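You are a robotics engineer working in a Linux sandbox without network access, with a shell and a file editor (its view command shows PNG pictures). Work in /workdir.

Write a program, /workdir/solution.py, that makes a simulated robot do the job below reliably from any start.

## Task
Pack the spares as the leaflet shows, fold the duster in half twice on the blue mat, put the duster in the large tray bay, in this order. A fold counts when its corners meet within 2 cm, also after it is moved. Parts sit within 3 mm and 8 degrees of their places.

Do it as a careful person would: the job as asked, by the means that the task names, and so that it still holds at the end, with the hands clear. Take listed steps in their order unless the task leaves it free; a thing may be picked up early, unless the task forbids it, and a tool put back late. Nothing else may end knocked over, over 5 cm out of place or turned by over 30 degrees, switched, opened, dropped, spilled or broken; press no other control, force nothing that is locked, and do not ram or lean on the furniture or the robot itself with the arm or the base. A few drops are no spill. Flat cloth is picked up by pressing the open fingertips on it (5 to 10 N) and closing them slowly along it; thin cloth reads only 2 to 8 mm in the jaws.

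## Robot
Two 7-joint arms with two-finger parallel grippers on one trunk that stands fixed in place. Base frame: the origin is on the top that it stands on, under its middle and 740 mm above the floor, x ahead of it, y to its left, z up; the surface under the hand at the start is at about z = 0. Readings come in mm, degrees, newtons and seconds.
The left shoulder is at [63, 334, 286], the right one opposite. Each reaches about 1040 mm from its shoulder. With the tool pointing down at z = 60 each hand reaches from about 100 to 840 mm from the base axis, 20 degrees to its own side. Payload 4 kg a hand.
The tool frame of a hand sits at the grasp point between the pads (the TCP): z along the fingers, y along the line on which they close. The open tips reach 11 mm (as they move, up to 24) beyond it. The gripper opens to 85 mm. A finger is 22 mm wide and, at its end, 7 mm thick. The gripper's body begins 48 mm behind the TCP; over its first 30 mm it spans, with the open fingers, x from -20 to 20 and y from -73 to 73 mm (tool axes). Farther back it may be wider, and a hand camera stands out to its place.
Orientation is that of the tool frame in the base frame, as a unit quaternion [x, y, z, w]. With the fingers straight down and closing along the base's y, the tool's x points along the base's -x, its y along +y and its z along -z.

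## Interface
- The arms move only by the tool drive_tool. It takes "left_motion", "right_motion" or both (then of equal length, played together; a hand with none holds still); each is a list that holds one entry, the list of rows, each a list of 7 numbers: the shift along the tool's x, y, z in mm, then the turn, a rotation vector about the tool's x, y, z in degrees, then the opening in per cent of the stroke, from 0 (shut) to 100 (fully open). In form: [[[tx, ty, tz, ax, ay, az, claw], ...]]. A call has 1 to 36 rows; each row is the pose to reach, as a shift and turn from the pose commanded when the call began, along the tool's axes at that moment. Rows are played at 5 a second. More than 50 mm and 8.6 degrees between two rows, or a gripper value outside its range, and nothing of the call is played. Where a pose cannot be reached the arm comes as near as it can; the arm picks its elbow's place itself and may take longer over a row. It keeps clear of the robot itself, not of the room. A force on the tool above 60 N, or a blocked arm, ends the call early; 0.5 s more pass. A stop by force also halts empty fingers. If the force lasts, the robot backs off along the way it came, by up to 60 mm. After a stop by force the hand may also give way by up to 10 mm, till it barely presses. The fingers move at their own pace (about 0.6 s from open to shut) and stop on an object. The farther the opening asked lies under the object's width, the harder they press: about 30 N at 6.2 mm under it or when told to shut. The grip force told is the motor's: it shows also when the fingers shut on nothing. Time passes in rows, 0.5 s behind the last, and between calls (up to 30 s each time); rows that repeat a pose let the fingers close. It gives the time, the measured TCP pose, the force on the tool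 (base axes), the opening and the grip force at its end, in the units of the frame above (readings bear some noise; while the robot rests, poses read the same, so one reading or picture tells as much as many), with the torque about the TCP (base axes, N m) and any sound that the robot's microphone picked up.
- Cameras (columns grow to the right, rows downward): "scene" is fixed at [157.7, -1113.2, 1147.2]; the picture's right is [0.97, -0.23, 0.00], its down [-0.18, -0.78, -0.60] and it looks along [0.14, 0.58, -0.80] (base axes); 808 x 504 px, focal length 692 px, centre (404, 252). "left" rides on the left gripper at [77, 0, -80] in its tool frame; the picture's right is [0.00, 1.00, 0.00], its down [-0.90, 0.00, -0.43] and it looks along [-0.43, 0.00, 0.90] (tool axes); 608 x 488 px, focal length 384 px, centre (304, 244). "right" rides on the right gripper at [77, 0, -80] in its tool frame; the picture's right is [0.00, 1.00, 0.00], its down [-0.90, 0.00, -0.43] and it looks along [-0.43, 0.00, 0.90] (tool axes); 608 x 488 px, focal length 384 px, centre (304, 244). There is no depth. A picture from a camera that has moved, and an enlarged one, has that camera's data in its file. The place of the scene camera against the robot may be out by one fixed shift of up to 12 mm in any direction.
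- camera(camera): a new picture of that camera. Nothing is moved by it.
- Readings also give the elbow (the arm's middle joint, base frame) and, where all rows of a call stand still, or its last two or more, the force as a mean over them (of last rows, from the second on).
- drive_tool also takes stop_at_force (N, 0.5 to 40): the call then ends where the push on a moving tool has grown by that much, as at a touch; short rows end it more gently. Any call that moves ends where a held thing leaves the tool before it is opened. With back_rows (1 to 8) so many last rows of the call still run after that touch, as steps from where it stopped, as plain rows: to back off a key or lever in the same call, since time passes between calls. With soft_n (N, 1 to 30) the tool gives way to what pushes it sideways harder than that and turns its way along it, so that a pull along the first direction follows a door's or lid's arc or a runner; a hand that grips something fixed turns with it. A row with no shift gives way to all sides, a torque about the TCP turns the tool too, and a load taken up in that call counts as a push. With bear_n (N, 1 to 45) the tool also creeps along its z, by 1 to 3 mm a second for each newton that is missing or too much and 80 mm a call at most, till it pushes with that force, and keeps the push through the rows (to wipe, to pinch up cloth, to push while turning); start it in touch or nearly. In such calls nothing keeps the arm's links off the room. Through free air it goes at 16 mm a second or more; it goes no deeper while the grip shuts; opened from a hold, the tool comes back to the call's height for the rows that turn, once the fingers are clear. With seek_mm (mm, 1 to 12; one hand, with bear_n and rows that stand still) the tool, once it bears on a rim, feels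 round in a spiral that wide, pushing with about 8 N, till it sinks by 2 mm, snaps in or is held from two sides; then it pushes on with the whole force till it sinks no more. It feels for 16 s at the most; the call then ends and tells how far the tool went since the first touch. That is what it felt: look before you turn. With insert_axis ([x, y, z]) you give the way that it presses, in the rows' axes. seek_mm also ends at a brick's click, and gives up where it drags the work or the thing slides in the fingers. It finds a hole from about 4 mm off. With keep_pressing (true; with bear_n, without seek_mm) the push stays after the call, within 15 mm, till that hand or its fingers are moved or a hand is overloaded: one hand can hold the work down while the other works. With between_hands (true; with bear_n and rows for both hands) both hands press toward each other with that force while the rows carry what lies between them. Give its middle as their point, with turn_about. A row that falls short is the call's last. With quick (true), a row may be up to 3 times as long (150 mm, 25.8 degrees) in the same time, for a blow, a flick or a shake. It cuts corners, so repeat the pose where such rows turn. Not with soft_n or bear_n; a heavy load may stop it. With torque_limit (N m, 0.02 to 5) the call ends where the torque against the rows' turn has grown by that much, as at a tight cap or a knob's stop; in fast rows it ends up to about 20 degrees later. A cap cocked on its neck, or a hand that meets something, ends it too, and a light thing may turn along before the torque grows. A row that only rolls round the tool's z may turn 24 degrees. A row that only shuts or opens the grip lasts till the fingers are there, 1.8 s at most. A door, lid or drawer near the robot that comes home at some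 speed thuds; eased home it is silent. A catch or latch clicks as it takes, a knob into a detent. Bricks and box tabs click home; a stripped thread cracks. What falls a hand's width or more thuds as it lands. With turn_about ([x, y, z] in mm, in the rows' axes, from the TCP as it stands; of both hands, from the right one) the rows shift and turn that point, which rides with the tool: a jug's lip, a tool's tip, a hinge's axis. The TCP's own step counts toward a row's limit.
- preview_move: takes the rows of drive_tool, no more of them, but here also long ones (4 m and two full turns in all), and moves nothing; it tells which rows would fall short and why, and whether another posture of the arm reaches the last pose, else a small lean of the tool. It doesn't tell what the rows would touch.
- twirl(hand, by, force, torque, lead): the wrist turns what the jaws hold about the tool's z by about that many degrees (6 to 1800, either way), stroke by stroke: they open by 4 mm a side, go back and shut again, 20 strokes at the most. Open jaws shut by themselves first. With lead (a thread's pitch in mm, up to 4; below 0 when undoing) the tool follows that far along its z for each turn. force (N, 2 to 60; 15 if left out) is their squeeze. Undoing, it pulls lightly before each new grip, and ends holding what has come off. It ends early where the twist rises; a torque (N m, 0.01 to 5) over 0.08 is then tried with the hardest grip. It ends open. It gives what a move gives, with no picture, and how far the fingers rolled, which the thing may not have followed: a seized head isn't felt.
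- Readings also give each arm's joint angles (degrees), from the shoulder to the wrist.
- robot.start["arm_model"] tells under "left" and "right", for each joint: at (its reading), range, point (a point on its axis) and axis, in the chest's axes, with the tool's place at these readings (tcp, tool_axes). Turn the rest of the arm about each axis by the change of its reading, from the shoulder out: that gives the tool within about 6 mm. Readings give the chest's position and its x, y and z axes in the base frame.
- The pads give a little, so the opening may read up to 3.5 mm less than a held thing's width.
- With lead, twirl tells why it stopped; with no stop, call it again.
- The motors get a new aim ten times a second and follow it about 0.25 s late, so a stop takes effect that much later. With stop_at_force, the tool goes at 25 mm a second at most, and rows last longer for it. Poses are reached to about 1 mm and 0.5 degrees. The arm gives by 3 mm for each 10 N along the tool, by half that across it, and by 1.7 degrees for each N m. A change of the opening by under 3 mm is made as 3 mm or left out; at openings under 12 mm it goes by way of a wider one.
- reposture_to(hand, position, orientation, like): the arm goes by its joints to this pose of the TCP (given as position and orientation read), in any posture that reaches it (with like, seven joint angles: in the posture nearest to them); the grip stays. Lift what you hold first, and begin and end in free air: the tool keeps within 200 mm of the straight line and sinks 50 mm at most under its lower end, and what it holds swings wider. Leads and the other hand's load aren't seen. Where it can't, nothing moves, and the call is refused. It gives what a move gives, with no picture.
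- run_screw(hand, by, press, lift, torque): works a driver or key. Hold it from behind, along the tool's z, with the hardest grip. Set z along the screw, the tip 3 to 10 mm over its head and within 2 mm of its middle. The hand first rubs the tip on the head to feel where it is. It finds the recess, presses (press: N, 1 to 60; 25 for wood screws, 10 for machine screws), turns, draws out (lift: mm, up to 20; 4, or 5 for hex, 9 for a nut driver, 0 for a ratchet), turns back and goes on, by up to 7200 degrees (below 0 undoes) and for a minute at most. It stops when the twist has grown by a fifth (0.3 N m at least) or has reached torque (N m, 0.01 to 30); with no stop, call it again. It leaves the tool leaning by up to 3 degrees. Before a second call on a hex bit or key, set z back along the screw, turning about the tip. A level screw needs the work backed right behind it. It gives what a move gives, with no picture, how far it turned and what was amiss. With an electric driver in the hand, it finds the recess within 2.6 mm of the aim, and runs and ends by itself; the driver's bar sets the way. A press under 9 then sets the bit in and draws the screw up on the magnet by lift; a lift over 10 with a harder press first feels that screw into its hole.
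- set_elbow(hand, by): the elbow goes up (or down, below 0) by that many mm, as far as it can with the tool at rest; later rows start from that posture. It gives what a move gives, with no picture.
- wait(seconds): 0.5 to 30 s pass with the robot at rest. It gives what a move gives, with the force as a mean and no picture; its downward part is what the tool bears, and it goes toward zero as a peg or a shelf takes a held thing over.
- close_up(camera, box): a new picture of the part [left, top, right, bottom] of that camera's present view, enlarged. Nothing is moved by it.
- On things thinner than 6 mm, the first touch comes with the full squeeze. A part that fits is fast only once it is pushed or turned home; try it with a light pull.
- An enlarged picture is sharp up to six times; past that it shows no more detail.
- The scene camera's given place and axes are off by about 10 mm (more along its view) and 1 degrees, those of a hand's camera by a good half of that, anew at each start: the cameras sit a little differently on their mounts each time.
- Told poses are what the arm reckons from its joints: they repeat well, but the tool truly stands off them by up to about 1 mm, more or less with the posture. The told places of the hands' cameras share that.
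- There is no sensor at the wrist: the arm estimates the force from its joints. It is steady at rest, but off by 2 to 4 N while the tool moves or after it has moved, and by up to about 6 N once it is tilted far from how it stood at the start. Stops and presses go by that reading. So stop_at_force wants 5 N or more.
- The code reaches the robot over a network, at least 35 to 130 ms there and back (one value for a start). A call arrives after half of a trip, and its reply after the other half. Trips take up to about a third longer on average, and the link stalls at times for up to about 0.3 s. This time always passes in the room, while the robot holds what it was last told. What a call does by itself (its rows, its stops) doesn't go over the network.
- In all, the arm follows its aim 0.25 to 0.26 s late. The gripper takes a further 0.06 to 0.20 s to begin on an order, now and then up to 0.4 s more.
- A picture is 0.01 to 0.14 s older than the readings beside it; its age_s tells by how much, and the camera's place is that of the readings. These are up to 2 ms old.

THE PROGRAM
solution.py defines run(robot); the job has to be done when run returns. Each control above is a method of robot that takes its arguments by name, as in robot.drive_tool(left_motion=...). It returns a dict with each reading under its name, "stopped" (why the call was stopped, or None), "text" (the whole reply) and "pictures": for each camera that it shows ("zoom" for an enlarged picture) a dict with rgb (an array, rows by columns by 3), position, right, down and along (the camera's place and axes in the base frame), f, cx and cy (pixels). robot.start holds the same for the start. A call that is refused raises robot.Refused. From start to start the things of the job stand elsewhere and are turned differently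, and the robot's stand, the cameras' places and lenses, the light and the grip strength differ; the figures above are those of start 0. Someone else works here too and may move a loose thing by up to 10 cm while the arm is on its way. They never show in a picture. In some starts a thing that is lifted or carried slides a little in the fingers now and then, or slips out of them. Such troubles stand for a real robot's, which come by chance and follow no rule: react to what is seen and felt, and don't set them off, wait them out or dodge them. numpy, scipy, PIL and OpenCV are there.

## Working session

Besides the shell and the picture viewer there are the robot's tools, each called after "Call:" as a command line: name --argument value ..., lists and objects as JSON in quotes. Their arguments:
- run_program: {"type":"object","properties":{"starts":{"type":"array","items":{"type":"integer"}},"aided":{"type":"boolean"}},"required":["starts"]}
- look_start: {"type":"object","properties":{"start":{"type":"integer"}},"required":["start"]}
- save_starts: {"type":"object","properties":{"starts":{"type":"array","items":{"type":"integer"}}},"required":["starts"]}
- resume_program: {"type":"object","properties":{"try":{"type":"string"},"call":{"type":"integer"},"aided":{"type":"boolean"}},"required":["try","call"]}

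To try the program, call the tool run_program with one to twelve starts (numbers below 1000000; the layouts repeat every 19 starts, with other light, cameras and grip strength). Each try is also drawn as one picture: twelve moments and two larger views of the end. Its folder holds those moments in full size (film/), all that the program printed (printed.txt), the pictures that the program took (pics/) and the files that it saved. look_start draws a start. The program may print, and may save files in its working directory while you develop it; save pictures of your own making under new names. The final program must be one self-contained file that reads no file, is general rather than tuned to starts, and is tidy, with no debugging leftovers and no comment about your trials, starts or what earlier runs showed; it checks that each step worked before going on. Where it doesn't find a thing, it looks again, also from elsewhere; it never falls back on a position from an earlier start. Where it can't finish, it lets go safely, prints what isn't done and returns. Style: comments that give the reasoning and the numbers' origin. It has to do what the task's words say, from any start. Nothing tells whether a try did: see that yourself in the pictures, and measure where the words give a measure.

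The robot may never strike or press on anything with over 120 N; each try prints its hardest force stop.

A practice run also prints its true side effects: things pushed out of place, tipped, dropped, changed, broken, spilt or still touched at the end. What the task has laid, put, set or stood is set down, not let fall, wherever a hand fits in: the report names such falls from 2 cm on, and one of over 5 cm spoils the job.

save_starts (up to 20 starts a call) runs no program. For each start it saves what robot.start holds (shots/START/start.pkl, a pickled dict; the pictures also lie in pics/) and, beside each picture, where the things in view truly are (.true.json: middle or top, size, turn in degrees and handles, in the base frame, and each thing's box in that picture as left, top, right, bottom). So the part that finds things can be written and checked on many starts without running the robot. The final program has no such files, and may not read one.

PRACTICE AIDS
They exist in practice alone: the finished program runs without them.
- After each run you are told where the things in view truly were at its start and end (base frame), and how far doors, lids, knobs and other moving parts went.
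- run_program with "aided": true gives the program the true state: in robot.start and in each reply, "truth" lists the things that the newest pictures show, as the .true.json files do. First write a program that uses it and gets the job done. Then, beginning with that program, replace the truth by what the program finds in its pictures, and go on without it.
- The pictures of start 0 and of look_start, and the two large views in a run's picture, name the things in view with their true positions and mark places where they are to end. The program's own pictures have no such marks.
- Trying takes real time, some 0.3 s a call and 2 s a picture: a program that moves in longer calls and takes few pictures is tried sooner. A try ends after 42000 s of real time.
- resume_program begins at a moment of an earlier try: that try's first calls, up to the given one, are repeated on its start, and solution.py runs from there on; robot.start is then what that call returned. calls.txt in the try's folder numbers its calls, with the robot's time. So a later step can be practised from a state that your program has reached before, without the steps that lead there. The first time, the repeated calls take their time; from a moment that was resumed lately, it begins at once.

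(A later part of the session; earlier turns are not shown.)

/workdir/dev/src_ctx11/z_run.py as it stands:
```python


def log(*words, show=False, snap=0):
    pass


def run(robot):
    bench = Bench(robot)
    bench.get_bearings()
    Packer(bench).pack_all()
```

```bash
cd /workdir; sed -n 420,600p dev/src/g_fold.py; cat dev/src/z_run.py
```

```text
    def shove(self, hand, hem, inward, yaw, layers, depth, drift=0.0):
        """Take all layers at an edge. A pinch would gather only the top one. Here one finger stands on the cloth,
        `depth` from the edge, and the other on the mat, and that one shoves the edge up to the first. The hand
        rolls as it shuts, so that both stay down on their two levels. Meanwhile the first finger takes the top
        layer inward by `drift`. Gives the depth of the hold; 0, with the hand clear, if a layer was missed."""
        arms, step = self.arms, LAYER * layers
        level, force, beyond = SHOVES[layers]

        def poses(depth, wide, drift):
            return [Pose.of_tips(at_height(hem, MAT_TOP + step / 2) + (depth + drift * (1 - gap / wide) - max(gap, 8) / 2) * inward,
                                 135 + wrap(yaw - 135), np.degrees(step / (max(gap, level) + 7)) * inward, gap) for gap in closing(wide)]
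        rows = poses(depth, depth + beyond, drift)
        self.bench.park(OTHER[hand])
        if not arms.can({hand: [rows[0].shifted(60 * UP), rows[0], rows[-1]]}):
            log("  no shove")
            return 0
        arms.go(**{hand: rows[0].shifted(60 * UP)})
        arms.go(15.0, **{hand: rows[0].shifted(14 * UP)})
        arms.touch(hand, 23)
        sunk, depth = (arms.aim[hand].place - rows[0].place)[2] * UP, depth + drift
        for more in (9, 7, 0):
            arms.play({hand: [pose.shifted(sunk) for pose in rows]}, bear_n=force)
            arms.go(3.0, **{hand: [arms.aim[hand].but(gap=0.0).shifted(4 * UP)] * 3})
            log("  shoved", depth, sunk[2], arms.width(hand), snap=1)
            # Jaws that stay wider than the doubled layers are propped open by a kink and grip only that.
            # A little more cloth between them tips it over.
            if arms.width(hand) < 2 * step + 2.2 or not more:
                break
            depth += more
            rows = poses(depth, more + 14, 0.0)
            arms.go(3.0, **{hand: [rows[0].shifted(sunk + 4 * UP), rows[0].shifted(sunk)]})
        if arms.width(hand) > 2.3:
            return depth
        self.let_go(hand)
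        return 0

    def fold_twice(self, outline, quad, shift):
        """Turn the right end over onto the left one like a page. The top layer lies `shift` to the right of the
        bottom one. False if it wasn't got hold of."""
        arms = self.arms
        start, end = (0.66 * far + 0.34 * near for far, near in ((quad[0], quad[3]), (quad[1], quad[2])))
        along, across = unit(end - start), unit(quad[1] - quad[2])
        start = outline.edge(start, along)
        # The outer layer's way round the fold is 11 mm longer. That is shared out between both ends if the top
        # layer lies 5 mm to the left; and shutting jaws draw it 6 mm to the right.
        if not (depth := self.shove("left", start, along, bearing(along) + 90, 2, P["depth"], 0)):
            return False
        held, hinge = arms.aim["left"].but(gap=0.0), at_height((start + end) / 2, 0)
        radius = (end - start) @ along / 2 - depth + P["radius"]
        arms.go(8.0, left=[held.shifted(3 * along + 15 * UP), held.shifted(20 * along + 45 * UP)])
        # The fingers lean over with the page, so that the hem flops outward when they open.
        arms.go(12.0, left=[Pose.of_tips(hinge - radius * np.cos(np.pi * t) * along + (8 + 10 * t + 70 * np.sin(np.pi * t)) * UP,
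                                         held.yaw, -40 * t * along, 0.0) for t in np.linspace(0, 1, 9)[2:]])
        log("  held", arms.width("left"), arms.measured("left").place[2], snap=1)
        arms.jaws(2, left=24.0)
        out = arms.aim["left"].but(lean=-20 * along)
        arms.go(6.0, left=[out.shifted(50 * along + 2 * UP), out.shifted(55 * along + 60 * UP)])
        log("  turned", snap=1)
        self.smooth("left", [quad[1] - 88 * along - v * across for v in (55, 16, 105)], along, 4)
        self.pat("left", held.yaw, [quad[1] - u * along - v * across for u in (20, 4) for v in (67, 47, 27, 7)], 4)
        return True

    def knead(self, corner, along, across):
        """The grip leaves the top hem standing up. Arch it the other way between the pressed fingers, and back."""
        arms, yaw = self.arms, 150 + wrap(bearing(along) - 60, 180)

        def pose(gap, z):
            return Pose.of_tips(at_height(corner, MAT_TOP + 4 * LAYER + z) - 11 * across + (62 - gap / 2) * along, yaw, 0 * UP, gap)
        gaps = [54, *range(54, 16, -4), 16]
        arms.go(left=pose(54, 60))
        arms.go(8.0, left=[pose(54, z) for z in (16, 6, 1, -2)])
        arms.play({"left": [pose(gap, -2) for gap in gaps + gaps[::-1]] + [pose(54, 6), pose(54, 40)]})
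        arms.lift(110, "left")

    def match_corners(self, quad, goal):
        """Draw the turned half until its corner lies on `goal`."""
        along, across = unit(quad[0] - quad[1]), unit(quad[1] - quad[2])
        for _ in range(3):
            top = self.corner("left", quad, 1)[0]
            if not 6 < np.linalg.norm((goal - top)[:2]) < 45:
                break
            self.draw(top + 22 * along - 16 * across, at_height(goal - top, 0), 4)
        if P["knead"]:
            self.knead(top, along, across)
            log("  kneaded", snap=1)

    def measure(self, hand, place, height, length):
        """Outline and corners of the folded duster; no corners unless it is half its width by this length."""
        self.bench.park(OTHER[hand])
        outline = self.view_of(hand, place, height)
        if not outline.area:
            return outline, None
        quad = outline.quad(self.mat.yaw)
        log(" measure", lengths(quad), *outline.misfit(quad), outline.whole, snap=1)
        return outline, quad if np.all(abs(lengths(quad) - (length, DUSTER / 2 + 3) * 2) < 18) else None

    def apart(self, hand, place):
        """How far the corners of the twice folded duster are from meeting, as far as they show."""
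        quad = self.measure(hand, place, 330, DUSTER / 2 + 3)[1]
        if quad is None:
            return np.inf
        top, other = self.corner(hand, quad, 1)
        log(" APART", hand, np.linalg.norm(top - other), np.linalg.norm((top - quad[1])[:2]), snap=1)
        return np.linalg.norm(top - other)

    def fold(self):
        """Spread it and fold it twice. Gives how far its corners are from meeting."""
        self.fold_once(self.spread())
        return self.fold_again()

    def fold_again(self):
        middle = self.mat(30, 85)
        if (quad := self.measure("left", middle, 500, DUSTER)[1]) is None:
            return np.inf
        self.dress(quad, 2, 0, 1)
        (right, right_under), (left, left_under) = (self.corner("left", quad, k) for k in (0, 1))
        along = unit(quad[0] - quad[1])
        shift = (right - right_under + left - left_under) @ along   # the bottom layer shows at one end only
        log(" shift", shift)
        if max(np.linalg.norm(right - right_under), np.linalg.norm(left - left_under)) > 18:
            return np.inf
        for _ in range(3):
            outline, quad = self.measure("left", middle, 500, DUSTER)
            if quad is None:
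                break
            if self.fold_twice(outline, quad, shift):
                self.match_corners(quad, left - shift * along)
                return self.apart("left", (quad[1] + quad[2]) / 2 + DUSTER / 4 * along)
        return np.inf

    # ---- putting away

    def stow(self):
        """Take it by the second fold and draw it over the mat and the tray's rim into the bay. It never
        hangs free, for then its layers would slide apart. False if it wasn't got hold of."""
        arms, tray = self.arms, self.bench.tray
        for depth in (26, 33, 40):
            outline, quad = self.measure("left", self.mat(-30, 85), 330, DUSTER / 2 + 3)
            if quad is None:
                return False
            ahead = unit(quad[0] + quad[3] - quad[1] - quad[2])
            edge = outline.edge((quad[0] + quad[3]) / 2, -ahead)
            if depth := self.shove("right", edge, -ahead, bearing(ahead) + 90, 4, depth):
                break
        else:
            return False

        def pose(place, z, way, lean=25):   # the fingers point back to the cloth that trails from them
            return Pose.of_tips(at_height(place, z), 135 + wrap(bearing(way) - 45), -lean * way, 0.0)
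        start, gate = edge - (depth - 4) * ahead, tray(-150, -45)
        way = unit(at_height(gate - start - 25 * ahead, 0))
        arms.go(10.0, right=[pose(start + 3 * ahead, 14, ahead, 15), pose(start + 25 * ahead, 24, unit(ahead + way))])
        arms.go(15.0, right=[pose(start + 25 * ahead + 50 * way, 24, way), pose(gate - 30 * way, 30, way), pose(gate, 46, unit(way + tray.u))])
        log("  gate", arms.width("right"), snap=1)
        # 22 mm over the rim, which keeps the drooping ends of the fold clear of it.
        arms.go(12.0, right=[pose(tray(u, v), z, tray.u, lean) for u, v, z, lean in
                             ((-100, -60, 46, 25), (-40, -64, 38, 25), (20, -64, 24, 25), (78, -64, 14, 20))])
        log("  in", arms.width("right"), snap=1)
        arms.jaws(3, right=24.0)
        arms.go(10.0, right=arms.aim["right"].shifted(8 * tray.u + 10 * UP))
        arms.lift(120, "right")
        return True

    def in_bay(self):
        """Whether all of it lies within the bay's walls."""
        tray = self.bench.tray
        outline = self.view_of("right", tray(*BAY_CENTRE), 330)
        return outline.area > 0 and np.all(abs(tray.local(outline.points) - BAY_CENTRE) < BAY_HALF)


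def closing(wide):
    """Openings for a slow pinch. Under 12 mm each step would go by way of a wider one, so the last stretch is one step."""
    return [wide, wide, wide, *np.arange(wide - 4, 12.5, -4), 0, 0, 0]


ROUNDS = 14
LIMITS = (16, 25)
SHOVES = {2: (45, 12, 8), 4: (14, 8, 12)}
P = dict(bias=0, natural=0.6, depth=54, drift=0, radius=4, knead=True)


# --------------------------------------------------------------------------- the job

def log(*words, show=False, snap=0):
    pass


def fold_and_stow(bench, packer):
    """Begin again from the open duster until it lies in the bay with its corners together."""
    folder = Folder(bench)
    for limit in LIMITS:
        if folder.fold() < limit:
            if packer and not packer.sits(SPARES[-1]):
                packer.misplaced()   # finds the tray anew
            if folder.stow() and folder.in_bay() and folder.apart("right", bench.tray(*BAY_CENTRE)) < limit + 2:
                return
        log(" REDO", round(bench.arms.now["time_s"]))
    raise Trouble("the duster does not lie in the bay with its corners together")


def clear_hands(bench):
    """Set down whatever a hand still holds, and take both out of the way."""
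    arms = bench.arms
    for hand in HANDS:
        if arms.width(hand) > 1.0 and arms.now[hand + "_grip_force"] > 6:
            arms.touch(hand, max(arms.aim[hand].place[2] - 30, 1), 6)
            arms.jaws(3, **{hand: min(arms.width(hand) + 20, STROKE)})
        arms.lift(HOVER, hand)
    for hand in HANDS:
        bench.park(hand)


def run(robot):
    bench = Bench(robot)
    packer = Packer(bench)
    undone = "the spares are not packed, and the duster is not folded or put away"
    try:
        bench.get_bearings()
        packer.pack_all()
        undone = "the duster is not folded and put away"
        fold_and_stow(bench, packer)
        undone = "the spares are not all in place"
        if wrong := packer.misplaced():
            raise Trouble(f"the {wrong[0].name} has left its holder")
        print("Done: the spares are packed, and the folded duster lies in the bay.")
    except (Trouble, robot.Refused) as trouble:
        print(f"Not done: {undone} ({trouble}).")
    clear_hands(bench)
```

```bash
cd /workdir; cat dev/ex6.py; echo ------; cat dev/ex5.py; echo -----; cat dev/st.py; echo ----; cat solution.py
```

```text
"""dev: page turn variants, deep nose carry"""
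from ex5 import *
def half(robot,run,call):
    b,F,a,mat=begin4(robot,run,call); o,q=F.measure('left',mat(30,85),500,DUSTER); return b,F,a,mat,o,q
def page(b,F,o,q,share=.66,depth=60,mode='shove',arc=70,lean=40,radius=4,twist=0,tilt=0,wide=45,z=10,out=50,more=0,gap=24.,**kw):
    a=F.arms
    start,end=(share*f+(1-share)*n for f,n in((q[0],q[3]),(q[1],q[2]))); along,across=unit(end-start),unit(q[1]-q[2]); start=o.edge(start,along)
    if mode=='shove':
        depth=shove5(b,F,start,along,bearing(along)+90,depth,more)
        if not depth: return
        free=depth
    elif mode=='stagger': free=stagger(b,F,start,along,bearing(along)+90,depth,**kw)
    else:
        b.park('right'); F.pinch({'left':F.reach('left',at_height(start+depth*along,CLOTH_TOP),135+wrap(bearing(along)+90-135),wide)}); free=depth+wide/2
    held,hinge=a.aim['left'].but(gap=0.),at_height((start+end)/2,0); r=(end-start)@along/2-free+radius
    side(b,hinge-60*along,'shut',.7)
    a.go(8.,left=[held.shifted(3*along+15*UP),held.shifted(20*along+45*UP)])
    T=lambda t:Pose.of_tips(hinge-r*np.cos(np.pi*t)*along+(8+z*t+arc*np.sin(np.pi*t))*UP,held.yaw+twist*np.sin(np.pi*t),-lean*t*along+tilt*np.sin(np.pi*t)*across,0.)
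    a.go(12.,left=[T(t) for t in(.25,.375,.5)]); pass
    a.go(12.,left=[T(t) for t in(.625,.75,.875,1)]); side(b,hinge+60*along,'over',.7)
    a.jaws(2,left=gap); p=a.aim['left'].but(lean=-20*along)
    a.go(6.,left=[p.shifted(out*along+2*UP),p.shifted((out+5)*along+60*UP)]); a.lift(130,'left')
    eye(b,'left','turned',Pose.looking(hinge+100*along+(.5-share)*135*across,240,F.yaw,15))
    return along,across,held.yaw
def finish(b,F,q,along,across,yaw,lanes=(55,16,105),pats=(67,47,27,7)):
    c=q[1]+40*-along-60*across
    F.smooth('left',[q[1]-88*along-v*across for v in lanes],along,4); eye(b,'left','smoothed',Pose.looking(c,260,F.yaw,15))
    F.pat('left',yaw,[q[1]-u*along-v*across for u in(20,4) for v in pats],4); eye(b,'left','patted',Pose.looking(c,260,F.yaw,15))
def deep(b,F,depth=56,force=12,level=14,out=8,share=.5):
    o,q=F.measure('left',b.mat(-30,85),330,138)
    if q is None: q=o.quad(b.mat.yaw)
    at,way=nose(b,F,o,q,depth,share,force,level,out); drag2(b,F,at,way)
def out():
    print('\n'.join(l for l in dv.LOG if l.startswith(('  state','  shoved','  clamped','  pinched','  !! s'))))
def shove5(b,F,hem,inward,yaw,depth,more=0,layers=2,force=12,hand='left',level=45):
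    a=F.arms; step=LAYER*layers; yaw=135+wrap(yaw-135)
    def P(inner,gap,h=step): return Pose.of_tips(at_height(hem,MAT_TOP+h/2)+(inner-max(gap,8)/2)*inward,yaw,np.degrees(h/(max(gap,level)+7))*inward,gap)
    wide=min(depth+8,85.); g=P(depth,wide); b.park(OTHER[hand])
    a.go(**{hand:g.shifted(60*UP)}); a.go(15.,**{hand:g.shifted(14*UP)}); a.touch(hand,23)
    sunk=(a.aim[hand].place-g.place)[2]*UP
    if more:
        n=wide-more
        a.play({hand:[P(depth,x).shifted(sunk) for x in closing(wide) if x>n]+[P(depth,n).shifted(sunk)]*2},bear_n=force); side(b,hem+50*inward,'arch',.7)
        a.play({hand:[P(depth+x-n,x,7).shifted(sunk) for x in np.linspace(n,wide,5)]+[P(depth+more,wide).shifted(sunk)]}); depth+=more
    a.play({hand:[P(depth,x).shifted(sunk) for x in closing(wide)]},bear_n=force)
    a.go(3.,**{hand:[a.aim[hand].but(gap=0.).shifted(4*UP)]*3}); dv.log('  shoved',depth,sunk[2],a.width(hand))
    return depth
def drag2(b,F,at,way,lean=25,top=46,stop=55):
    a=F.arms; tray=b.tray
    def T(p,z,d,l=lean): return Pose.of_tips(at_height(p,z),135+wrap(bearing(d)+90-135),-l*d,0.)
    gate=tray(-150,-45); d=unit(at_height(gate-at-25*way,0)); u=tray.u
    a.go(10.,right=[T(at+3*way,14,way,15),T(at+25*way,24,unit(way+d))])
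    a.go(15.,right=[T(at+25*way+50*d,24,d),T(gate-30*d,30,d),T(gate,top,unit(d+u))]); side(b,gate-40*d,'gate')
    a.go(12.,right=[T(tray(-100,-60),top,u),T(tray(-40,-64),top-8,u),T(tray(0,-64),24,u),T(tray(stop-15,-64),14,u,10)])
    a.jaws(3,right=30); a.go(10.,right=a.aim['right'].shifted(4*u+10*UP)); a.lift(120,'right')
    eye(b,'right','end',Pose.looking(tray(0,-64),260,tray.yaw+180,10))
def out():
    print('; '.join(l.replace('  state ','').strip() for l in dv.LOG if l.startswith(('  state','  shoved','  clamped','  pinched','  !! s'))))
def stagger(b,F,hem,inward,yaw,depth,drift=16,on=8,force=8):
    """inner finger ends `depth` from B's hem; outer pad starts `on` inside it (negative: on the mat)"""
    a=F.arms; yaw=135+wrap(yaw-135); wide=depth-on
    def P(inner,gap,zo,zi=2*LAYER): return Pose.of_tips(at_height(hem,MAT_TOP+(zi+zo)/2)+(inner-max(gap,8)/2)*inward,yaw,np.degrees((zi-zo)/(max(gap,30)+7))*inward,gap)
    g=P(depth-drift,wide,7); b.park('right')
    a.go(left=g.shifted(60*UP)); a.go(8.,left=[g.shifted(z*UP) for z in(8,2,-1,-1)])
    a.go(4.,left=[P(depth,wide,7).shifted(-UP)]*2); eye(b,'left','drawn')
    zo=LAYER if on>0 else 0
    a.play({'left':[P(depth,wide,zo).shifted(-1.5*UP)]+[P(depth,x,zo).shifted(-2*UP) for x in closing(wide)]},bear_n=force)
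    a.go(3.,left=[a.aim['left'].but(gap=0.).shifted(4*UP)]*3); dv.log('  shoved',depth,0,a.width('left'))
    return depth
def finish2(b,F,q,along,across,yaw):
    c=q[1]+40*-along-60*across
    F.smooth('left',[q[1]-88*along-v*across for v in(50,16)],along,4); eye(b,'left','smoothed',Pose.looking(c+10*along,240,F.yaw,15))
    F.pat('left',yaw,[q[1]-u*along-v*across for u in(20,4) for v in(47,27,7)],4); eye(b,'left','patted',Pose.looking(c+30*along,200,F.yaw+90,30))
    return cl.spread_of(corners())
------
"""dev: drag carry by the fold-2 edge"""
from ex3 import *
def begin4(robot,run,call):
    b,F,a,mat=setup(robot,run,call); attach(b,run); return b,F,a,mat
def nose(b,F,o,q,depth,share=.5,force=8,level=14,out=12):
    a=F.arms; step=4*LAYER
    inward=unit(q[1]+q[2]-q[0]-q[3]); hem=o.edge(share*q[0]+(1-share)*q[3],inward); yaw=135+wrap(bearing(inward)-90-135)
    rows=[Pose.of_tips(at_height(hem,MAT_TOP+step/2)+(depth-max(g,8)/2)*inward,yaw,np.degrees(step/(max(g,level)+7))*inward,g) for g in closing(depth+out)]
    b.park('left'); a.go(right=rows[0].shifted(60*UP)); a.go(15.,right=rows[0].shifted(14*UP)); a.touch('right',23)
    sunk=(a.aim['right'].place-rows[0].place)[2]*UP
    a.play({'right':[p.shifted(sunk) for p in rows]},bear_n=force)
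    dv.log('  clamped',sunk[2],a.width('right')); side(b,hem+50*inward,'shut')
    return hem+(depth-4)*inward,-inward
def drag(b,F,at,way,lean=25,top=46):
    a=F.arms; tray=b.tray
    def T(p,z,d,l=lean): return Pose.of_tips(at_height(p,z),135+wrap(bearing(d)+90-135),-l*d,0.)
    gate=tray(-150,-45); d=unit(at_height(gate-at-25*way,0)); u=tray.u
    a.go(10.,right=[T(at+3*way,14,way,15),T(at+25*way,24,unit(way+d))]); side(b,at-40*way,'raised')
    a.go(15.,right=[T(at+25*way+50*d,24,d),T(gate-30*d,30,d),T(gate,top,unit(d+u))]); side(b,gate-60*d,'gate')
    a.go(12.,right=[T(tray(-100,-60),top,u),T(tray(-40,-64),top-8,u)]); side(b,tray(-100,-60),'on rim')
    a.go(12.,right=[T(tray(20,-64),24,u),T(tray(78,-64),14,u,20)]); side(b,tray(0,-64),'in')
    a.jaws(3,right=24); a.go(10.,right=a.aim['right'].shifted(8*u+10*UP)); a.lift(120,'right')
    eye(b,'right','end',Pose.looking(tray(0,-64),260,tray.yaw+180,10))
import st
def begin1(robot,run,call):
    b,F,a,mat=setup(robot,run,call); attach(b); return b,F,a,mat
def prelip(b,F,o,q,at=48,depth=48,end=22):
    a=F.arms; al=unit(q[0]-q[3]); inward=np.cross(UP,al); hem=o.edge(q[3]+at*al,inward); yaw=135+wrap(bearing(inward)+90-135)
    rows=[Pose.of_tips(at_height(hem,MAT_TOP+.5)+(depth-max(g,8)/2)*inward,yaw,np.degrees(LAYER/50)*inward,g) for g in closing(depth+8) if g>=end]
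    b.park('right'); a.go(left=rows[0].shifted(60*UP)); a.go(15.,left=rows[0].shifted(12*UP)); a.touch('left',21)
    sunk=(a.aim['left'].place-rows[0].place)[2]*UP
    a.play({'left':[p.shifted(sunk) for p in rows+rows[-1:]]},bear_n=8); side(b,hem+20*inward,'arched',.6)
    a.go(8.,left=[a.aim['left'].shifted(-2*inward+4*UP).but(gap=end+14),a.aim['left'].shifted(40*UP).but(gap=end+14)]); a.lift(110,'left'); side(b,hem+20*inward,'lip',.6)
def jgrip(b,F,o,q,share=.66,depth=30,out=14,lean=0):
    a=F.arms; step=2*LAYER
    start,end=(share*f+(1-share)*n for f,n in((q[0],q[3]),(q[1],q[2]))); along=unit(end-start); length=DUSTER
    hem=end-length*along; yaw=135+wrap(bearing(along)-90-135)
    rows=[Pose.of_tips(at_height(hem,MAT_TOP+step/2)+(depth-max(g,8)/2)*along,yaw,np.degrees(step/(max(g,14)+7))*along,g) for g in closing(depth+out)]
    a.go(left=rows[0].shifted(60*UP)); a.go(15.,left=rows[0].shifted(14*UP)); a.touch('left',23)
    sunk=(a.aim['left'].place-rows[0].place)[2]*UP; eye(b,'left','down')
    a.play({'left':[p.shifted(sunk) for p in rows]},bear_n=8)
    dv.log('  clamped',sunk[2],a.width('left')); eye(b,'left','shut')
    return hem,end,along,yaw
def turn(b,F,hem,end,along,yaw,held=28,arc=62,lean=45,z=16,long=0):
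    a=F.arms; hinge=at_height((hem+end)/2,0); r=DUSTER/2-held
    T=lambda t:Pose.of_tips(hinge-(r+long*t)*np.cos(np.pi*t)*along+(8+z*t+arc*np.sin(np.pi*t))*UP,yaw,-lean*t*t*along,0.)
    a.go(10.,left=[T(t) for t in(.12,.25,.37,.5)]); side(b,hinge+40*UP,'up'); eye(b,'left','up')
    a.go(10.,left=[T(t) for t in(.62,.75,.87,1)]); side(b,hinge+70*along,'over'); eye(b,'left','over')
    a.jaws(2,left=16); p=a.aim['left']
    a.go(5.,left=[p.shifted(32*along+2*UP),p.shifted(25*along+45*UP).but(lean=p.lean*.6)]); a.go(left=Pose(p.place+100*UP,yaw,gap=0.)); side(b,hinge+70*along,'turned',.7)
def knead(F,tip,inward,wide=42,narrow=16,inset=8,layers=4,force=7,hand='left'):
    a=F.arms; yaw=150+wrap(bearing(inward)-60,180)
    P=lambda g:Pose.of_tips(at_height(tip,MAT_TOP+layers*LAYER)+(inset+wide-g/2)*inward,yaw,0*UP,g)
    gaps=[wide,wide,*np.arange(wide-4,narrow,-4),narrow,narrow,*np.arange(narrow+4,wide,4),wide,wide]
    a.go(**{hand:P(wide).shifted(60*UP)}); a.go(8.,**{hand:[P(wide).shifted(z*UP) for z in(16,6,1,-2)]})
    k=gaps.index(narrow)+2
    a.play({hand:[P(g).shifted(-2*UP) for g in gaps[:k]]}); eye(F.bench,hand,'arched')
    a.play({hand:[P(g).shifted(-2*UP) for g in gaps[k:]]+[P(wide).shifted(z*UP) for z in(6,40)]}); a.lift(110,hand)
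def peek(b,F,q,k,text):
    frame=Frame(q[k],bearing(q[0]-q[1])+90*k)
    v=b.look('left',Pose.looking(frame(-30,-20),150,F.yaw+45+45*k,35)); keep(v.rgb[60:330,124:484],text); dv.log('  state',text,st_text(corners()))
-----
"""dev: statistics harness for whole cloth runs (truth at each snap, corners listed top layer first)"""
import sys; sys.path.insert(0,'/workdir/dev')
from ex import *
ORD=[None]; B=[None]; SV0=[]; SIDES=['turned','gate']
def corners(r=None):
    t=cl.TRUTH[0] if r is None else next((t for t in r.get('truth',[]) if t['name']=='duster'),None)
    return np.array(t['own_corners']) if t and 'own_corners' in t else None
def text(C):
    if C is None: return ''
    b=B[0]; C=C if ORD[0] is None else C[ORD[0]]
    return show(np.c_[b.mat.local(C),C[:,2]])
def snap(name,s):
    b=B[0]
    if isinstance(s,View):
        C=corners(); name=name.strip()
        if C is not None and ORD[0] is not None and name in('tip','corner') and cl.spread_of(C)<60:
            keep(s.plan(s.rgb,Frame(C.mean(0),b.mat.yaw+90),10,64,.4)[40:280,:320],f'{dv.start_no()}:{dv.CALLS[0]} {name} {cl.spread_of(C):.0f}')
        elif name=='raised': keep(s.rgb,f'{dv.start_no()}:{dv.CALLS[0]} {name}')
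        return text(C)
    if name.strip() in('measure','APART'): return text(corners())
    if name.strip() in SIDES:
        if not SV0: SV0.append(View(b.robot.camera(camera='scene')['pictures']['scene']))
        h='left' if name.strip()=='turned' else 'right'
        x,y=SV0[0].project(at_height(b.arms.measured(h).place-40*b.mat.u,20)); r=b.robot.close_up(camera='scene',box=[int(x-80),int(y-60),int(x+80),int(y+60)])
        keep(r['pictures']['zoom']['rgb'],f'{dv.start_no()}:{dv.CALLS[0]} '+name); return text(corners(r))
    return text(corners(b.robot.camera(camera='scene'))) if cl.TRUTH[0] else ''
_fold_once=Folder.fold_once
def fold_once(s,quad,*a):
    C=corners()
    if C is not None: ORD[0]=[int(np.linalg.norm(C-quad[k],axis=1).argmin()) for k in(3,0,1,2)]
    dv.log(' FLAT',round(s.arms.now['time_s']),text(C)); pickle.dump(ORD[0],open('ord.pkl','wb'))
    return _fold_once(s,quad,*a)
import pickle
Folder.fold_once=fold_once
def attach(b,run=None):
    B[0]=b; dv.SNAP[0]=snap; dv.QUIET=True
    if run: ORD[0]=pickle.load(open(f'/workdir/runs/{run}/ord.pkl','rb')); pickle.dump(ORD[0],open('ord.pkl','wb'))
def probe(F,hand,yaw,spots,floor,deep=-1.5):
    a=F.arms; out=[]
    rows=[F.pressing(hand,s,yaw,0,16,7,deep,deep,floor=floor) for s in spots]
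    a.go(**{hand:rows[0][0].shifted(50*UP)}); a.go(**{hand:rows[0][0]})
    last=rows[0][0]
    for r in rows:
        a.play({hand:[last]+r}); last=r[0]
        m=a.measured(hand); out.append((m.place[2]+m.turn.apply(24*UP)[2]-floor,a.force(hand)[2]))
    a.play({hand:[last]}); a.lift(110,hand)
    return np.array(out)
def endscan(F):
    b=F.bench; tray=b.tray
    o=F.view_of('right',tray(*BAY_CENTRE),330)
    if not o.area or tray.local(o.middle)[0]<-100: return
    q=o.quad(tray.yaw); c=q[3]; inward=unit(q[1]-q[3]); C=corners()
    if np.any(abs(tray.local(c)-BAY_CENTRE)>(95,85)): return
    ds=(-8,70,52,40,30,22,16,10,4)
    z=probe(F,'right',bearing(inward)-90,[c+(d-7)*inward for d in ds],TRAY_FLOOR)
    f=Frame(c,bearing(inward)); C=C[ORD[0]]
    dv.log(' scan',' '.join(f'{x:.0f},{y:.0f},{h:.0f}' for (x,y),h in zip(f.local(C),C[:,2])),f'|{cl.spread_of(C):.0f} z',' '.join(f'{d}:{h-z[0,0]:.1f}' for d,(h,_) in zip(ds,z)))
    F.view_tip(c,'scanned')

def whole(robot,pack=True,**p):
    """the real program, with logging"""
    main.P.update(p); init=main.Bench.__init__
    def hook(s,r): init(s,r); attach(s)
    main.Bench.__init__=hook
    if pack: return main.run(robot)
    b=Bench(robot); b.get_bearings()
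    try: main.fold_and_stow(b,None); print('done')
    except Trouble as t: print(t)


def once(robot,**p):
    """cloth only; fold 1 is repeated once if need be, and whatever comes of fold 2 is stowed"""
    main.P.update(p); main.ROUNDS=10; b=Bench(robot); attach(b); b.get_bearings(); F=Folder(b); turned=[]
    _m=F.match_corners
    def m(*a): turned.append(1); return _m(*a)
    F.match_corners=m
    try:
        for k in range(2):
            d=F.fold()
            if turned: break
            dv.log(' REDO',round(b.arms.now['time_s']))
        else: return
        ok=F.stow(); dv.log(' STOWED',ok,ok and F.in_bay())
        if ok: F.apart('right',b.tray(*BAY_CENTRE))
    except Trouble as t: print(t)
----
import sys; sys.path.insert(0,'/workdir/dev')
from ex6 import *
def run(robot):
    b,F,a,mat,o,q=half(robot,'143_start5',153)
    v=variant([dict(depth=56,drift=18,on=9),dict(depth=36,drift=14,on=-6,force=12,radius=2,out=36)],163); print(v)
    r=page(b,F,o,q,mode='stagger',**v)
    if finish2(b,F,q,*r)<25: deep(b,F)
    out()
```

```bash
cd /workdir; cat dev/src/a_head.py dev/src/c_move.py dev/src/f_outline.py
```

```text
"""Pack the spares, fold the duster twice on the mat and lay it in the large tray bay.

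Lengths are in mm and angles in degrees. Sizes of the things are their catalogue sizes;
where the things stand is always read from the pictures of the two hand cameras.
"""
import cv2
import numpy as np
from scipy import ndimage
from scipy.optimize import least_squares
from scipy.spatial.transform import Rotation

HANDS = ("left", "right")
UP = np.array([0.0, 0.0, 1.0])
STROKE = 85.0                              # full opening of the jaws
CAMERA_AT = np.array([77.0, 0.0, -80.0])   # hand camera in the tool frame
CAMERA_TILT = 25.5                         # its axis against the tool's: asin(0.43)
WRIST = 310.0                              # TCP to the centre of the wrist
SHOULDER = {"left": np.array([63.0, 334, 286]), "right": np.array([63.0, -334, 286])}
FOLDED_ARM = 262.0                         # least shoulder-to-wrist span the elbow allows

# The tray in its own frame: u along the rows of holders, v from the bay to the holders.
TRAY_HALF = (113.0, 165.0)
TRAY_FLOOR, TRAY_RIM = 4.0, 24.0
BAY_CENTRE, BAY_HALF = (0.0, -64.0), (110.0, 95.0)
DIVIDER = 31.0                             # v of the wall between the bay and the holders
RING_TOP, RING_WALL = 20.0, 3.0
MAT_HALF, MAT_TOP = 190.0, 3.0
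DUSTER = 270.0                             # side of the open duster


class Spare:
    """A part. `bands` are its stretches as (colour, width, (from height, to height)), the telling one
    first; `tips` is the height above its foot at which the fingertips hold it; `seat` is its holder
    in the tray frame and `holder` that holder's colour."""

    def __init__(self, name, size, height, bands, tips, seat, holder):
        self.name, self.size, self.height, self.bands = name, size, height, bands
        self.tips, self.seat, self.holder = tips, seat, holder
        self.colour, _, self.band = bands[0]
        self.boxy = size[0] != size[1]
        self.two_headed = bands[0][0] == bands[-1][0]   # both ends look alike from afar
        self.radius = np.hypot(*size) / 2 if self.boxy else size[0] / 2
        self.play = 1.0 if self.boxy else 1.5     # between it and its holder, each side
        self.skin, self.normals, self.paint = self.sample()
        self.colours = np.array([colour for colour, _, _ in bands])[self.paint]

    def sample(self):
        """Some 300 evenly spread points of the surface, with their normals and their band's number."""
        x, y, z = grid = np.mgrid[-20:20, -20:20, -2:66] + 0.5
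        solid = np.zeros(x.shape, int)
        for k, (_, width, (low, high)) in enumerate(self.bands):
            across = (abs(x) < width / 2) & (abs(y) < self.size[1] / 2) if self.boxy else np.hypot(x, y) < width / 2
            solid[across & (low < z) & (z < high)] = k + 1
        slope = -np.array(np.gradient(ndimage.gaussian_filter(np.float32(solid > 0), 1.0)))
        shell = np.flatnonzero((solid > 0) & ~ndimage.binary_erosion(solid > 0))
        chosen = np.random.default_rng(0).permutation(shell)[:300]
        normals = slope.reshape(3, -1).T[chosen]
        normals /= np.linalg.norm(normals, axis=1, keepdims=True) + 1e-9
        return grid.reshape(3, -1).T[chosen] + normals / 2, normals, solid.ravel()[chosen] - 1


def nozzle(colour, u):
    return Spare(colour + " nozzle", (18, 18), 46, ((colour, 18, (13, 31)), ("brass", 18, (0, 13))), 19, (u, 65), colour)


# In the order of the leaflet's steps 2 to 7, each with the holder that the leaflet shows.
SPARES = (
    Spare("oil dropper", (30, 30), 74, (("amber", 30, (1, 47)), ("amber", 23, (47, 52)), ("plain", 16, (52, 64))),
          26, (-81, 129), "amber"),
    Spare("grease pot", (36, 36), 32, (("blue", 36, (24, 32)), ("plain", 34, (0, 24))), 20, (-27, 129), "blue"),
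    Spare("test wire spool", (33, 33), 34, (("black", 33, (32, 34)), ("copper", 30, (2, 32)), ("black", 33, (0, 2))),
          20, (27, 129), "brown"),
    Spare("fuse pack", (36, 22), 32, (("plain", 36, (0, 32)),), 19, (81, 129), "bright"),
    Spare("spare sensor", (22, 22), 46, (("black", 22, (36, 46)), ("plain", 21, (0, 36))), 22, (81, 65), "black"),
    nozzle("green", 27), nozzle("yellow", -27), nozzle("red", -81),
)
RINGED = tuple(s for s in SPARES if s.holder in ("amber", "blue", "green", "yellow", "red"))   # these mark the tray


class Trouble(Exception):
    """A step that could not be finished."""


def heading(angle):
    a = np.radians(angle)
    return np.array([np.cos(a), np.sin(a), 0.0])


def bearing(d):
    return np.degrees(np.arctan2(d[1], d[0]))


def wrap(angle, period=360.0):
    return (angle + period / 2) % period - period / 2


def unit(d):
    return d / max(np.linalg.norm(d), 1e-9)


def at_height(p, z):
    return np.array([p[0], p[1], z], float)


class Frame:
    """A place and a turn on the table; calling it maps (u, v, z) to the base frame."""

    def __init__(self, centre, yaw):
        self.centre, self.yaw = at_height(centre, 0), float(yaw)
        self.u, self.v = heading(yaw), heading(yaw + 90)

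    def __call__(self, u, v, z=0.0):
        u, v, z = (np.asarray(x, float)[..., None] for x in (u, v, z))
        return self.centre + u * self.u + v * self.v + z * UP

    def local(self, p):
        d = np.asarray(p, float)[..., :2] - self.centre[:2]
        return np.stack([d @ self.u[:2], d @ self.v[:2]], -1)


# --------------------------------------------------------------------------- motion

def tip_length(gap):
    """How far the fingertips stand beyond the TCP: the linkage draws them back as the jaws open."""
    return float(np.interp(gap, (0, 20, 45, 60, STROKE), (24, 24, 21.5, 18, 11)))


class Pose:
    """A TCP pose. At yaw 0 the jaws close along the base's y, and the camera is always on the side
    yaw + 180. `lean` is a level vector: where the fingers point, and by how many degrees off plumb.
    The wrists can turn from yaw -30 to 300, so yaws are never wrapped."""

    def __init__(self, place, yaw, lean=np.zeros(3), gap=None):
        self.place, self.yaw, self.lean, self.gap = np.array(place, float), yaw, np.array(lean, float), gap

    @property
    def turn(self):
        tip = Rotation.from_rotvec(np.cross(self.lean, UP), degrees=True)
        return tip * Rotation.from_euler("z", self.yaw, degrees=True) * Rotation.from_quat([0, 1, 0, 0])

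    def but(self, **changes):
        return Pose(**{**vars(self), **changes})

    def shifted(self, d):
        return self.but(place=self.place + d)

    def toward(self, other, t):
        mix = [a + t * (b - a) for a, b in zip((self.place, self.yaw, self.lean), (other.place, other.yaw, other.lean))]
        return Pose(*mix, other.gap)

    def eased(self, hand, way=None):
        """Near its own foot the arm can't hold the tool plumb, as the elbow folds only so far. Lean the
        fingers toward `way` (by default toward the foot) until the wrist is far enough out."""
        way = unit(at_height(SHOULDER[hand] - self.place, 0)) if way is None else way
        for extra in np.arange(0, 45, 0.5):
            pose = self.but(lean=self.lean + extra * way)
            if np.linalg.norm(pose.place - pose.turn.apply(WRIST * UP) - SHOULDER[hand]) >= FOLDED_ARM:
                break
        return pose

    @staticmethod
    def of_tips(tips, yaw, lean, gap):
        """The pose that has the middle between the fingertips at `tips`."""
        pose = Pose(tips, yaw, lean, gap)
        return pose.shifted(-pose.turn.apply(tip_length(gap) * UP))

    @staticmethod
    def looking(target, distance, yaw, slant=0.0, gap=0.0):
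        """The pose whose camera looks at `target`, `slant` degrees off straight down."""
        pose = Pose(target, yaw, (CAMERA_TILT - slant) * heading(yaw + 180), gap)
        axis = np.array([-np.sin(np.radians(CAMERA_TILT)), 0, np.cos(np.radians(CAMERA_TILT))])
        return pose.shifted(-pose.turn.apply(distance * axis + CAMERA_AT))


class Arms:
    """Absolute moves on top of drive_tool, whose rows count from the pose last commanded."""

    def __init__(self, robot):
        self.robot, self.now = robot, robot.start
        self.aim, self.unsure = {}, set()
        for hand in HANDS:
            self.aim[hand] = self.measured(hand, 0.0).but(gap=min(self.width(hand), STROKE))

    def measured(self, hand, near=None):
        turn = Rotation.from_quat(self.now[hand + "_orientation"])
        axis = turn.apply(UP)
        lean = unit(at_height(axis, 0)) * np.degrees(np.arccos(np.clip(-axis[2], -1, 1)))
        yaw = bearing((Rotation.from_rotvec(np.cross(UP, lean), degrees=True) * turn).apply([-1, 0, 0]))
        near = self.aim[hand].yaw if near is None else near
        gap = self.aim[hand].gap if hand in self.aim else None
        return Pose(self.now[hand + "_position"], near + wrap(yaw - near), lean, gap)

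    def width(self, hand):
        return self.now[hand + "_gripper_width"]

    def force(self, hand):
        return np.array(self.now[hand + "_contact_force"], float)

    def motions(self, rows):
        """{hand: [Pose, ...]} as the robot takes it: along the tool's axes, from the pose last commanded."""
        motions = {}
        for hand, poses in rows.items():
            back = self.aim[hand].turn.inv()
            motions[hand + "_motion"] = [[
                [*back.apply(p.place - self.aim[hand].place).tolist(),
                 *(back * p.turn).as_rotvec(degrees=True).tolist(),
                 float(np.clip((p.gap or 0) / STROKE * 100, 0, 100))] for p in poses]]
        return motions

    def can(self, rows):
        """Whether the arms could pass through {hand: [Pose, ...]}, by the robot's own reckoning."""
        return "fall short" not in self.robot.preview_move(**self.motions(rows))["text"]

    def play(self, rows, **options):
        """Drive through {hand: [Pose, ...]}. True if every row was played and reached."""
        for first in range(0, len(next(iter(rows.values()))), 36):
            chunk = {hand: poses[first:first + 36] for hand, poses in rows.items()}
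            self.now = self.robot.drive_tool(**self.motions(chunk), **options)
            done = not self.now["stopped"]
            for hand, poses in chunk.items():
                self.aim[hand] = poses[-1]
                there = self.measured(hand)
                off = np.linalg.norm(there.place - poses[-1].place)
                twist = np.degrees((there.turn.inv() * poses[-1].turn).magnitude())
                loaded = np.linalg.norm(self.force(hand)) > 5
                # After a stop or a press the robot's aim is only roughly known, and a loaded arm gives:
                # take the reading for it, and once more when the hand is next in free air.
                if self.now["stopped"] or "bear_n" in options or off > 8 or twist > 3:
                    self.aim[hand] = there
                    self.unsure.add(hand)
                    done = done and ("bear_n" in options or (off < 15 and twist < 5))
                elif not loaded and (hand in self.unsure or off > 2.5 or twist > 1):
                    self.aim[hand] = there
                    self.unsure.discard(hand)
            if not done:
                return False
        return True

    def go(self, step=45.0, ease=None, **ways):
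        """Straight lines through the waypoints given as left= and right=, `step` mm a row. Other
        keywords go to drive_tool. A waypoint without a gap keeps the jaws as they are."""
        options = {k: ways.pop(k) for k in list(ways) if k not in HANDS}
        ways = {hand: way if isinstance(way, list) else [way] for hand, way in ways.items()}
        rows = {hand: [self.aim[hand]] for hand in ways}
        for goals in zip(*ways.values()):
            legs = {}
            for hand, goal in zip(ways, goals):
                start = rows[hand][-1]
                legs[hand] = start, goal.but(gap=start.gap if goal.gap is None else goal.gap).eased(hand, ease)
            # A row may turn by 8.6 degrees; 6.5 leaves room for the easing on the way.
            count = int(np.ceil(max(max(np.linalg.norm(a.place - b.place) / step,
                                        (abs(a.yaw - b.yaw) + np.linalg.norm(a.lean - b.lean)) / 6.5, 0.1)
                                    for a, b in legs.values())))
            while True:
                new = {hand: [a] + [a.toward(b, k / count).eased(hand, ease) for k in range(1, count + 1)]
                       for hand, (a, b) in legs.items()}
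                jerk = max((p.turn.inv() * q.turn).magnitude() for r in new.values() for p, q in zip(r, r[1:]))
                if np.degrees(jerk) < 8.3 or count > 100:
                    break
                count += 1 + count // 4
            for hand in ways:
                rows[hand] += new[hand][1:]
        return self.play({hand: r[1:] for hand, r in rows.items()}, **options)

    def reposture(self, hand, pose, joints):
        """Go there by the joints, into the posture nearest to these angles, if the robot finds a way."""
        try:
            self.now = self.robot.reposture_to(hand=hand, position=pose.place.tolist(),
                                               orientation=pose.turn.as_quat().tolist(), like=joints)
        except self.robot.Refused:
            return
        self.aim[hand] = self.measured(hand, pose.yaw)

    def settle(self, hand, pose):
        """Go there and take out what the joints' friction leaves over, about a millimetre."""
        self.go(30.0, **{hand: pose})
        for _ in range(2):
            there = self.measured(hand)
            if np.linalg.norm((there.place - pose.place)[:2]) < 0.4:
                break
            self.aim[hand] = there
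            self.go(**{hand: pose})

    def jaws(self, steps=1, **gaps):
        self.play({hand: [self.aim[hand].but(gap=self.aim[hand].gap + (gap - self.aim[hand].gap) * k / steps)
                          for k in range(1, steps + 1)] for hand, gap in gaps.items()})

    def lift(self, z, *hands, step=30.0):
        """Straight up to that height, for those of the hands that are lower."""
        ways = {h: self.aim[h].but(place=at_height(self.aim[h].place, z)) for h in hands if self.aim[h].place[2] < z}
        return self.go(step, **ways) if ways else True

    def touch(self, hand, depth, force=5.0):
        """Sink by `depth` at most, until something is felt. True if it was."""
        self.go(3.0, stop_at_force=force, **{hand: self.aim[hand].shifted(-depth * UP)})
        return "force" in (self.now["stopped"] or "")


# --------------------------------------------------------------------------- the duster's shape

class Corner:
    """A tip of the silhouette: where it is, the ways its two edges run, the angle between them, and
    how like a square corner of one flat layer it is (0 to 1). A place on a hem may stand in for the
    corner that lies `short` mm farther on."""

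    def __init__(self, place, edges, angle, clean, short=0.0):
        self.place, self.edges, self.angle, self.clean, self.short = place, edges, angle, clean, short


class Outline:
    """The duster's silhouette on the level z: `points` in the base frame, anticlockwise, a millimetre apart."""
    HALF = 400

    def __init__(self, view, z):
        self.view, self.frame = view, Frame(view.place, 0)
        cover = np.uint8(self.plan(view.colour("orange"), z) > 0.5)
        blobs = cv2.findContours(cv2.morphologyEx(cover, cv2.MORPH_OPEN, np.ones((3, 3), np.uint8)),
                                 cv2.RETR_EXTERNAL, cv2.CHAIN_APPROX_NONE)[0]
        blob = max(blobs, key=cv2.contourArea, default=None)
        self.area = 0.0 if blob is None else cv2.contourArea(blob)
        if self.area < 3500:   # the oil dropper has its colour too, but even a tight wad is larger
            self.area = 0.0
            return
        self.mask = cv2.drawContours(np.zeros_like(cover), [blob], 0, 1, -1) > 0
        ring = blob[:, 0, ::-1] - float(self.HALF)
        ring = ring if cv2.contourArea(np.float32(ring), oriented=True) > 0 else ring[::-1]
        ring = ndimage.gaussian_filter1d(ring, 1.2, axis=0, mode="wrap")
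        run = np.r_[0, np.cumsum(np.linalg.norm(np.diff(ring, axis=0), axis=1))]
        self.points = self.frame(*(np.interp(np.arange(run[-1]), run, x) for x in ring.T), z)
        self.middle = self.frame(*(np.argwhere(self.mask).mean(axis=0) - self.HALF), z)
        x, y = view.project(self.points).T
        # Shut fingers reach up to row 310 in the middle of the picture, their knuckles to row 420.
        self.whole = bool(np.all((abs(x - 304) < 298) & (y > 5) & (y < np.clip(250 + abs(x - 304), 304, 410))))
        # Where the cloth slopes, its nap shines pale; the edge of a layer casts a shadow.
        depth, light = (cv2.GaussianBlur(self.plan(image, z), (0, 0), 1.5) for image in (view.rg - view.bg, view.light))
        self.flat = self.mask & (depth > np.percentile(depth[self.mask], 85) - 0.22) & (np.hypot(*np.gradient(light)) < 0.02)

    def plan(self, image, z):
        return self.view.plan(image, self.frame, z, self.HALF, 1.0)

    def likeness(self, place, inward, angle, radius):
        """How well the cloth round `place` agrees with a flat wedge of that angle: overlap over union."""
        u, v = np.mgrid[-radius:radius + 1, -radius:radius + 1]
        near = np.hypot(u, v) < radius
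        wedge = near & (abs(wrap(bearing((u, v)) - inward)) < angle / 2)
        a, b = np.round(self.frame.local(place)).astype(int) + self.HALF
        mask, flat = (np.pad(m, radius)[a:a + len(u), b:b + len(u)] for m in (self.mask, self.flat))
        return (flat & wedge).sum() / (mask & near | wedge).sum()

    def corners(self):
        ahead, back = (np.roll(self.points, k, axis=0) - self.points for k in (-26, 26))
        angles = (bearing(back.T) - bearing(ahead.T)) % 360
        found = []
        for i in np.flatnonzero((angles == ndimage.minimum_filter1d(angles, 41, mode="wrap")) & (angles < 135)):
            ring = np.roll(self.points, -i, axis=0)
            found.append(Corner(ring[0], [unit(ring[40 * k] - ring[6 * k]) for k in (1, -1)], angles[i],
                                self.likeness(ring[0], bearing(ahead[i]) + angles[i] / 2, 90, 50)))
        return found

    def pairs(self):
        """Places that two hands might take: any two tips, or a clean corner and a place far along its hem.
        The corner at that hem's end is often doubled over, and only falls open if it is left free."""
        corners = self.corners()
        pairs = [(a, b) for a in corners for b in corners if a is not b]
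        for corner in (c for c in corners if c.clean > 0.6):
            ring = np.roll(self.points, -np.linalg.norm(self.points - corner.place, axis=1).argmin(), axis=0)
            for k in (1, -1):
                end, held = ring[240 * k % len(ring)], ring[220 * k % len(ring)]
                if np.linalg.norm(end - corner.place) > 232 and self.straight(corner.place, end):
                    back = unit(ring[190 * k] - end)
                    stand_in = Corner(end, [back], 180, self.likeness(held, bearing(back) - 90 * k, 180, 32), DUSTER - 240)
                    pairs += [(corner, stand_in), (stand_in, corner)]
        return pairs

    def farthest(self, way):
        return self.points[np.argmax(self.points @ way)]

    def straight(self, a, b):
        """Whether the silhouette runs straight from a to b."""
        along = a + np.linspace(0.1, 0.9, 17)[:, None] * (b - a)
        return np.linalg.norm(along[:, None] - self.points, axis=2).min(axis=1).max() < 12

    def edge(self, near, inward):
        """The place by `near` where a finger that comes along `inward` meets the silhouette."""
        way = Frame(near, bearing(inward))
        x, y = way.local(self.points).T
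        met = x[(abs(y) < 11) & (abs(x) < 45)]
        return way(np.median(met) if len(met) else 0.0, 0, near[2])

    def quad(self, yaw):
        """Corners of the four straight lines that fit it best, anticlockwise from the one nearest to yaw + 45."""
        centre, _, turn = cv2.minAreaRect(np.float32(self.points[:, :2]))
        lines = []
        for k in range(4):
            side = Frame(centre, yaw + wrap(turn - yaw, 90) + 90 * k)
            x, y = side.local(self.points).T
            on = self.points[(x > 0.5 * x.max()) & (abs(y) < 0.75 * abs(y).max()), :2]
            dx, dy, x0, y0 = cv2.fitLine(np.float32(on), cv2.DIST_L1, 0, 0.01, 0.001).ravel()
            lines.append((dy, -dx, dx * y0 - dy * x0))
        meets = np.cross(lines, np.roll(lines, -1, axis=0))
        return np.c_[meets[:, :2] / meets[:, 2:], np.full(4, self.points[0, 2])]

    def misfit(self, quad):
        """How far each corner of the quad is from the silhouette, and the silhouette at worst from its sides."""
        sides = np.float32(quad[:, :2])
        return (np.linalg.norm(quad[:, None] - self.points, axis=2).min(axis=1),
                max(abs(cv2.pointPolygonTest(sides, (float(x), float(y)), True)) for x, y, _ in self.points[::3]))


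def layers_at(view, frame):
    """Of a stack that fills the quarter u, v < 0 of `frame`: the corner of its top layer, and the corner
    that shows farthest from it, each as (u, v). The edge of a layer shows on the next one as a thin dark line."""
    half, step = 70, 0.5
    blobs, _ = ndimage.label(view.plan(view.colour("orange"), frame, frame.centre[2] + 7, half, step) > 0.5)
    cover = np.uint8(blobs == np.bincount(blobs.ravel(), blobs.ravel() > 0).argmax())   # not the amber spares beside it
    inner = np.float32(cv2.erode(cover, np.ones((7, 7), np.uint8)))
    light = view.plan(view.light + view.rg / 2, frame, frame.centre[2] + 7, half, step) * inner
    wide, fine = (cv2.GaussianBlur(light, (0, 0), s) / (cv2.GaussianBlur(inner, (0, 0), s) + 1e-6) for s in (5, 1))
    # Averaged along either hem, the line has no gaps where the layers touch, and the grain is down to 0.005.
    lines = np.max([ndimage.gaussian_filter((wide - fine) * inner, blur) for blur in ((9, 0), (0, 9))], axis=0)
    marks, _ = ndimage.label(lines > 0.019, np.ones((3, 3)))
    spans = np.array([0] + [np.hypot(a.stop - a.start, b.stop - b.start) * step for a, b in ndimage.find_objects(marks)])
    free = (cover > 0) & (spans[marks] < 18)
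    # Rays from well inside end where the top layer does.
    ways, reach = np.array([heading(a)[:2] for a in np.arange(0, 91)]), np.arange(0, 100, step)
    cells = (-48 + ways[:, None] * reach[:, None] + half) / step
    ends = ndimage.median_filter(reach[ndimage.map_coordinates(free, cells.T, order=0).argmin(axis=0)], 5)
    rim = -48 + ways * ends[:, None]
    cloth = np.argwhere(cover) * step - half
    top, tips = rim[rim.sum(axis=1).argmax()], cloth[(cloth @ [[1, 1, 0.4], [0.4, 1, 1]]).argmax(axis=0)]
    return top, tips[np.linalg.norm(tips - top, axis=1).argmax()]


def lengths(quad):
    """Of a quad's sides: far, left, near, right."""
    return np.linalg.norm(quad - np.roll(quad, -1, axis=0), axis=1)
```

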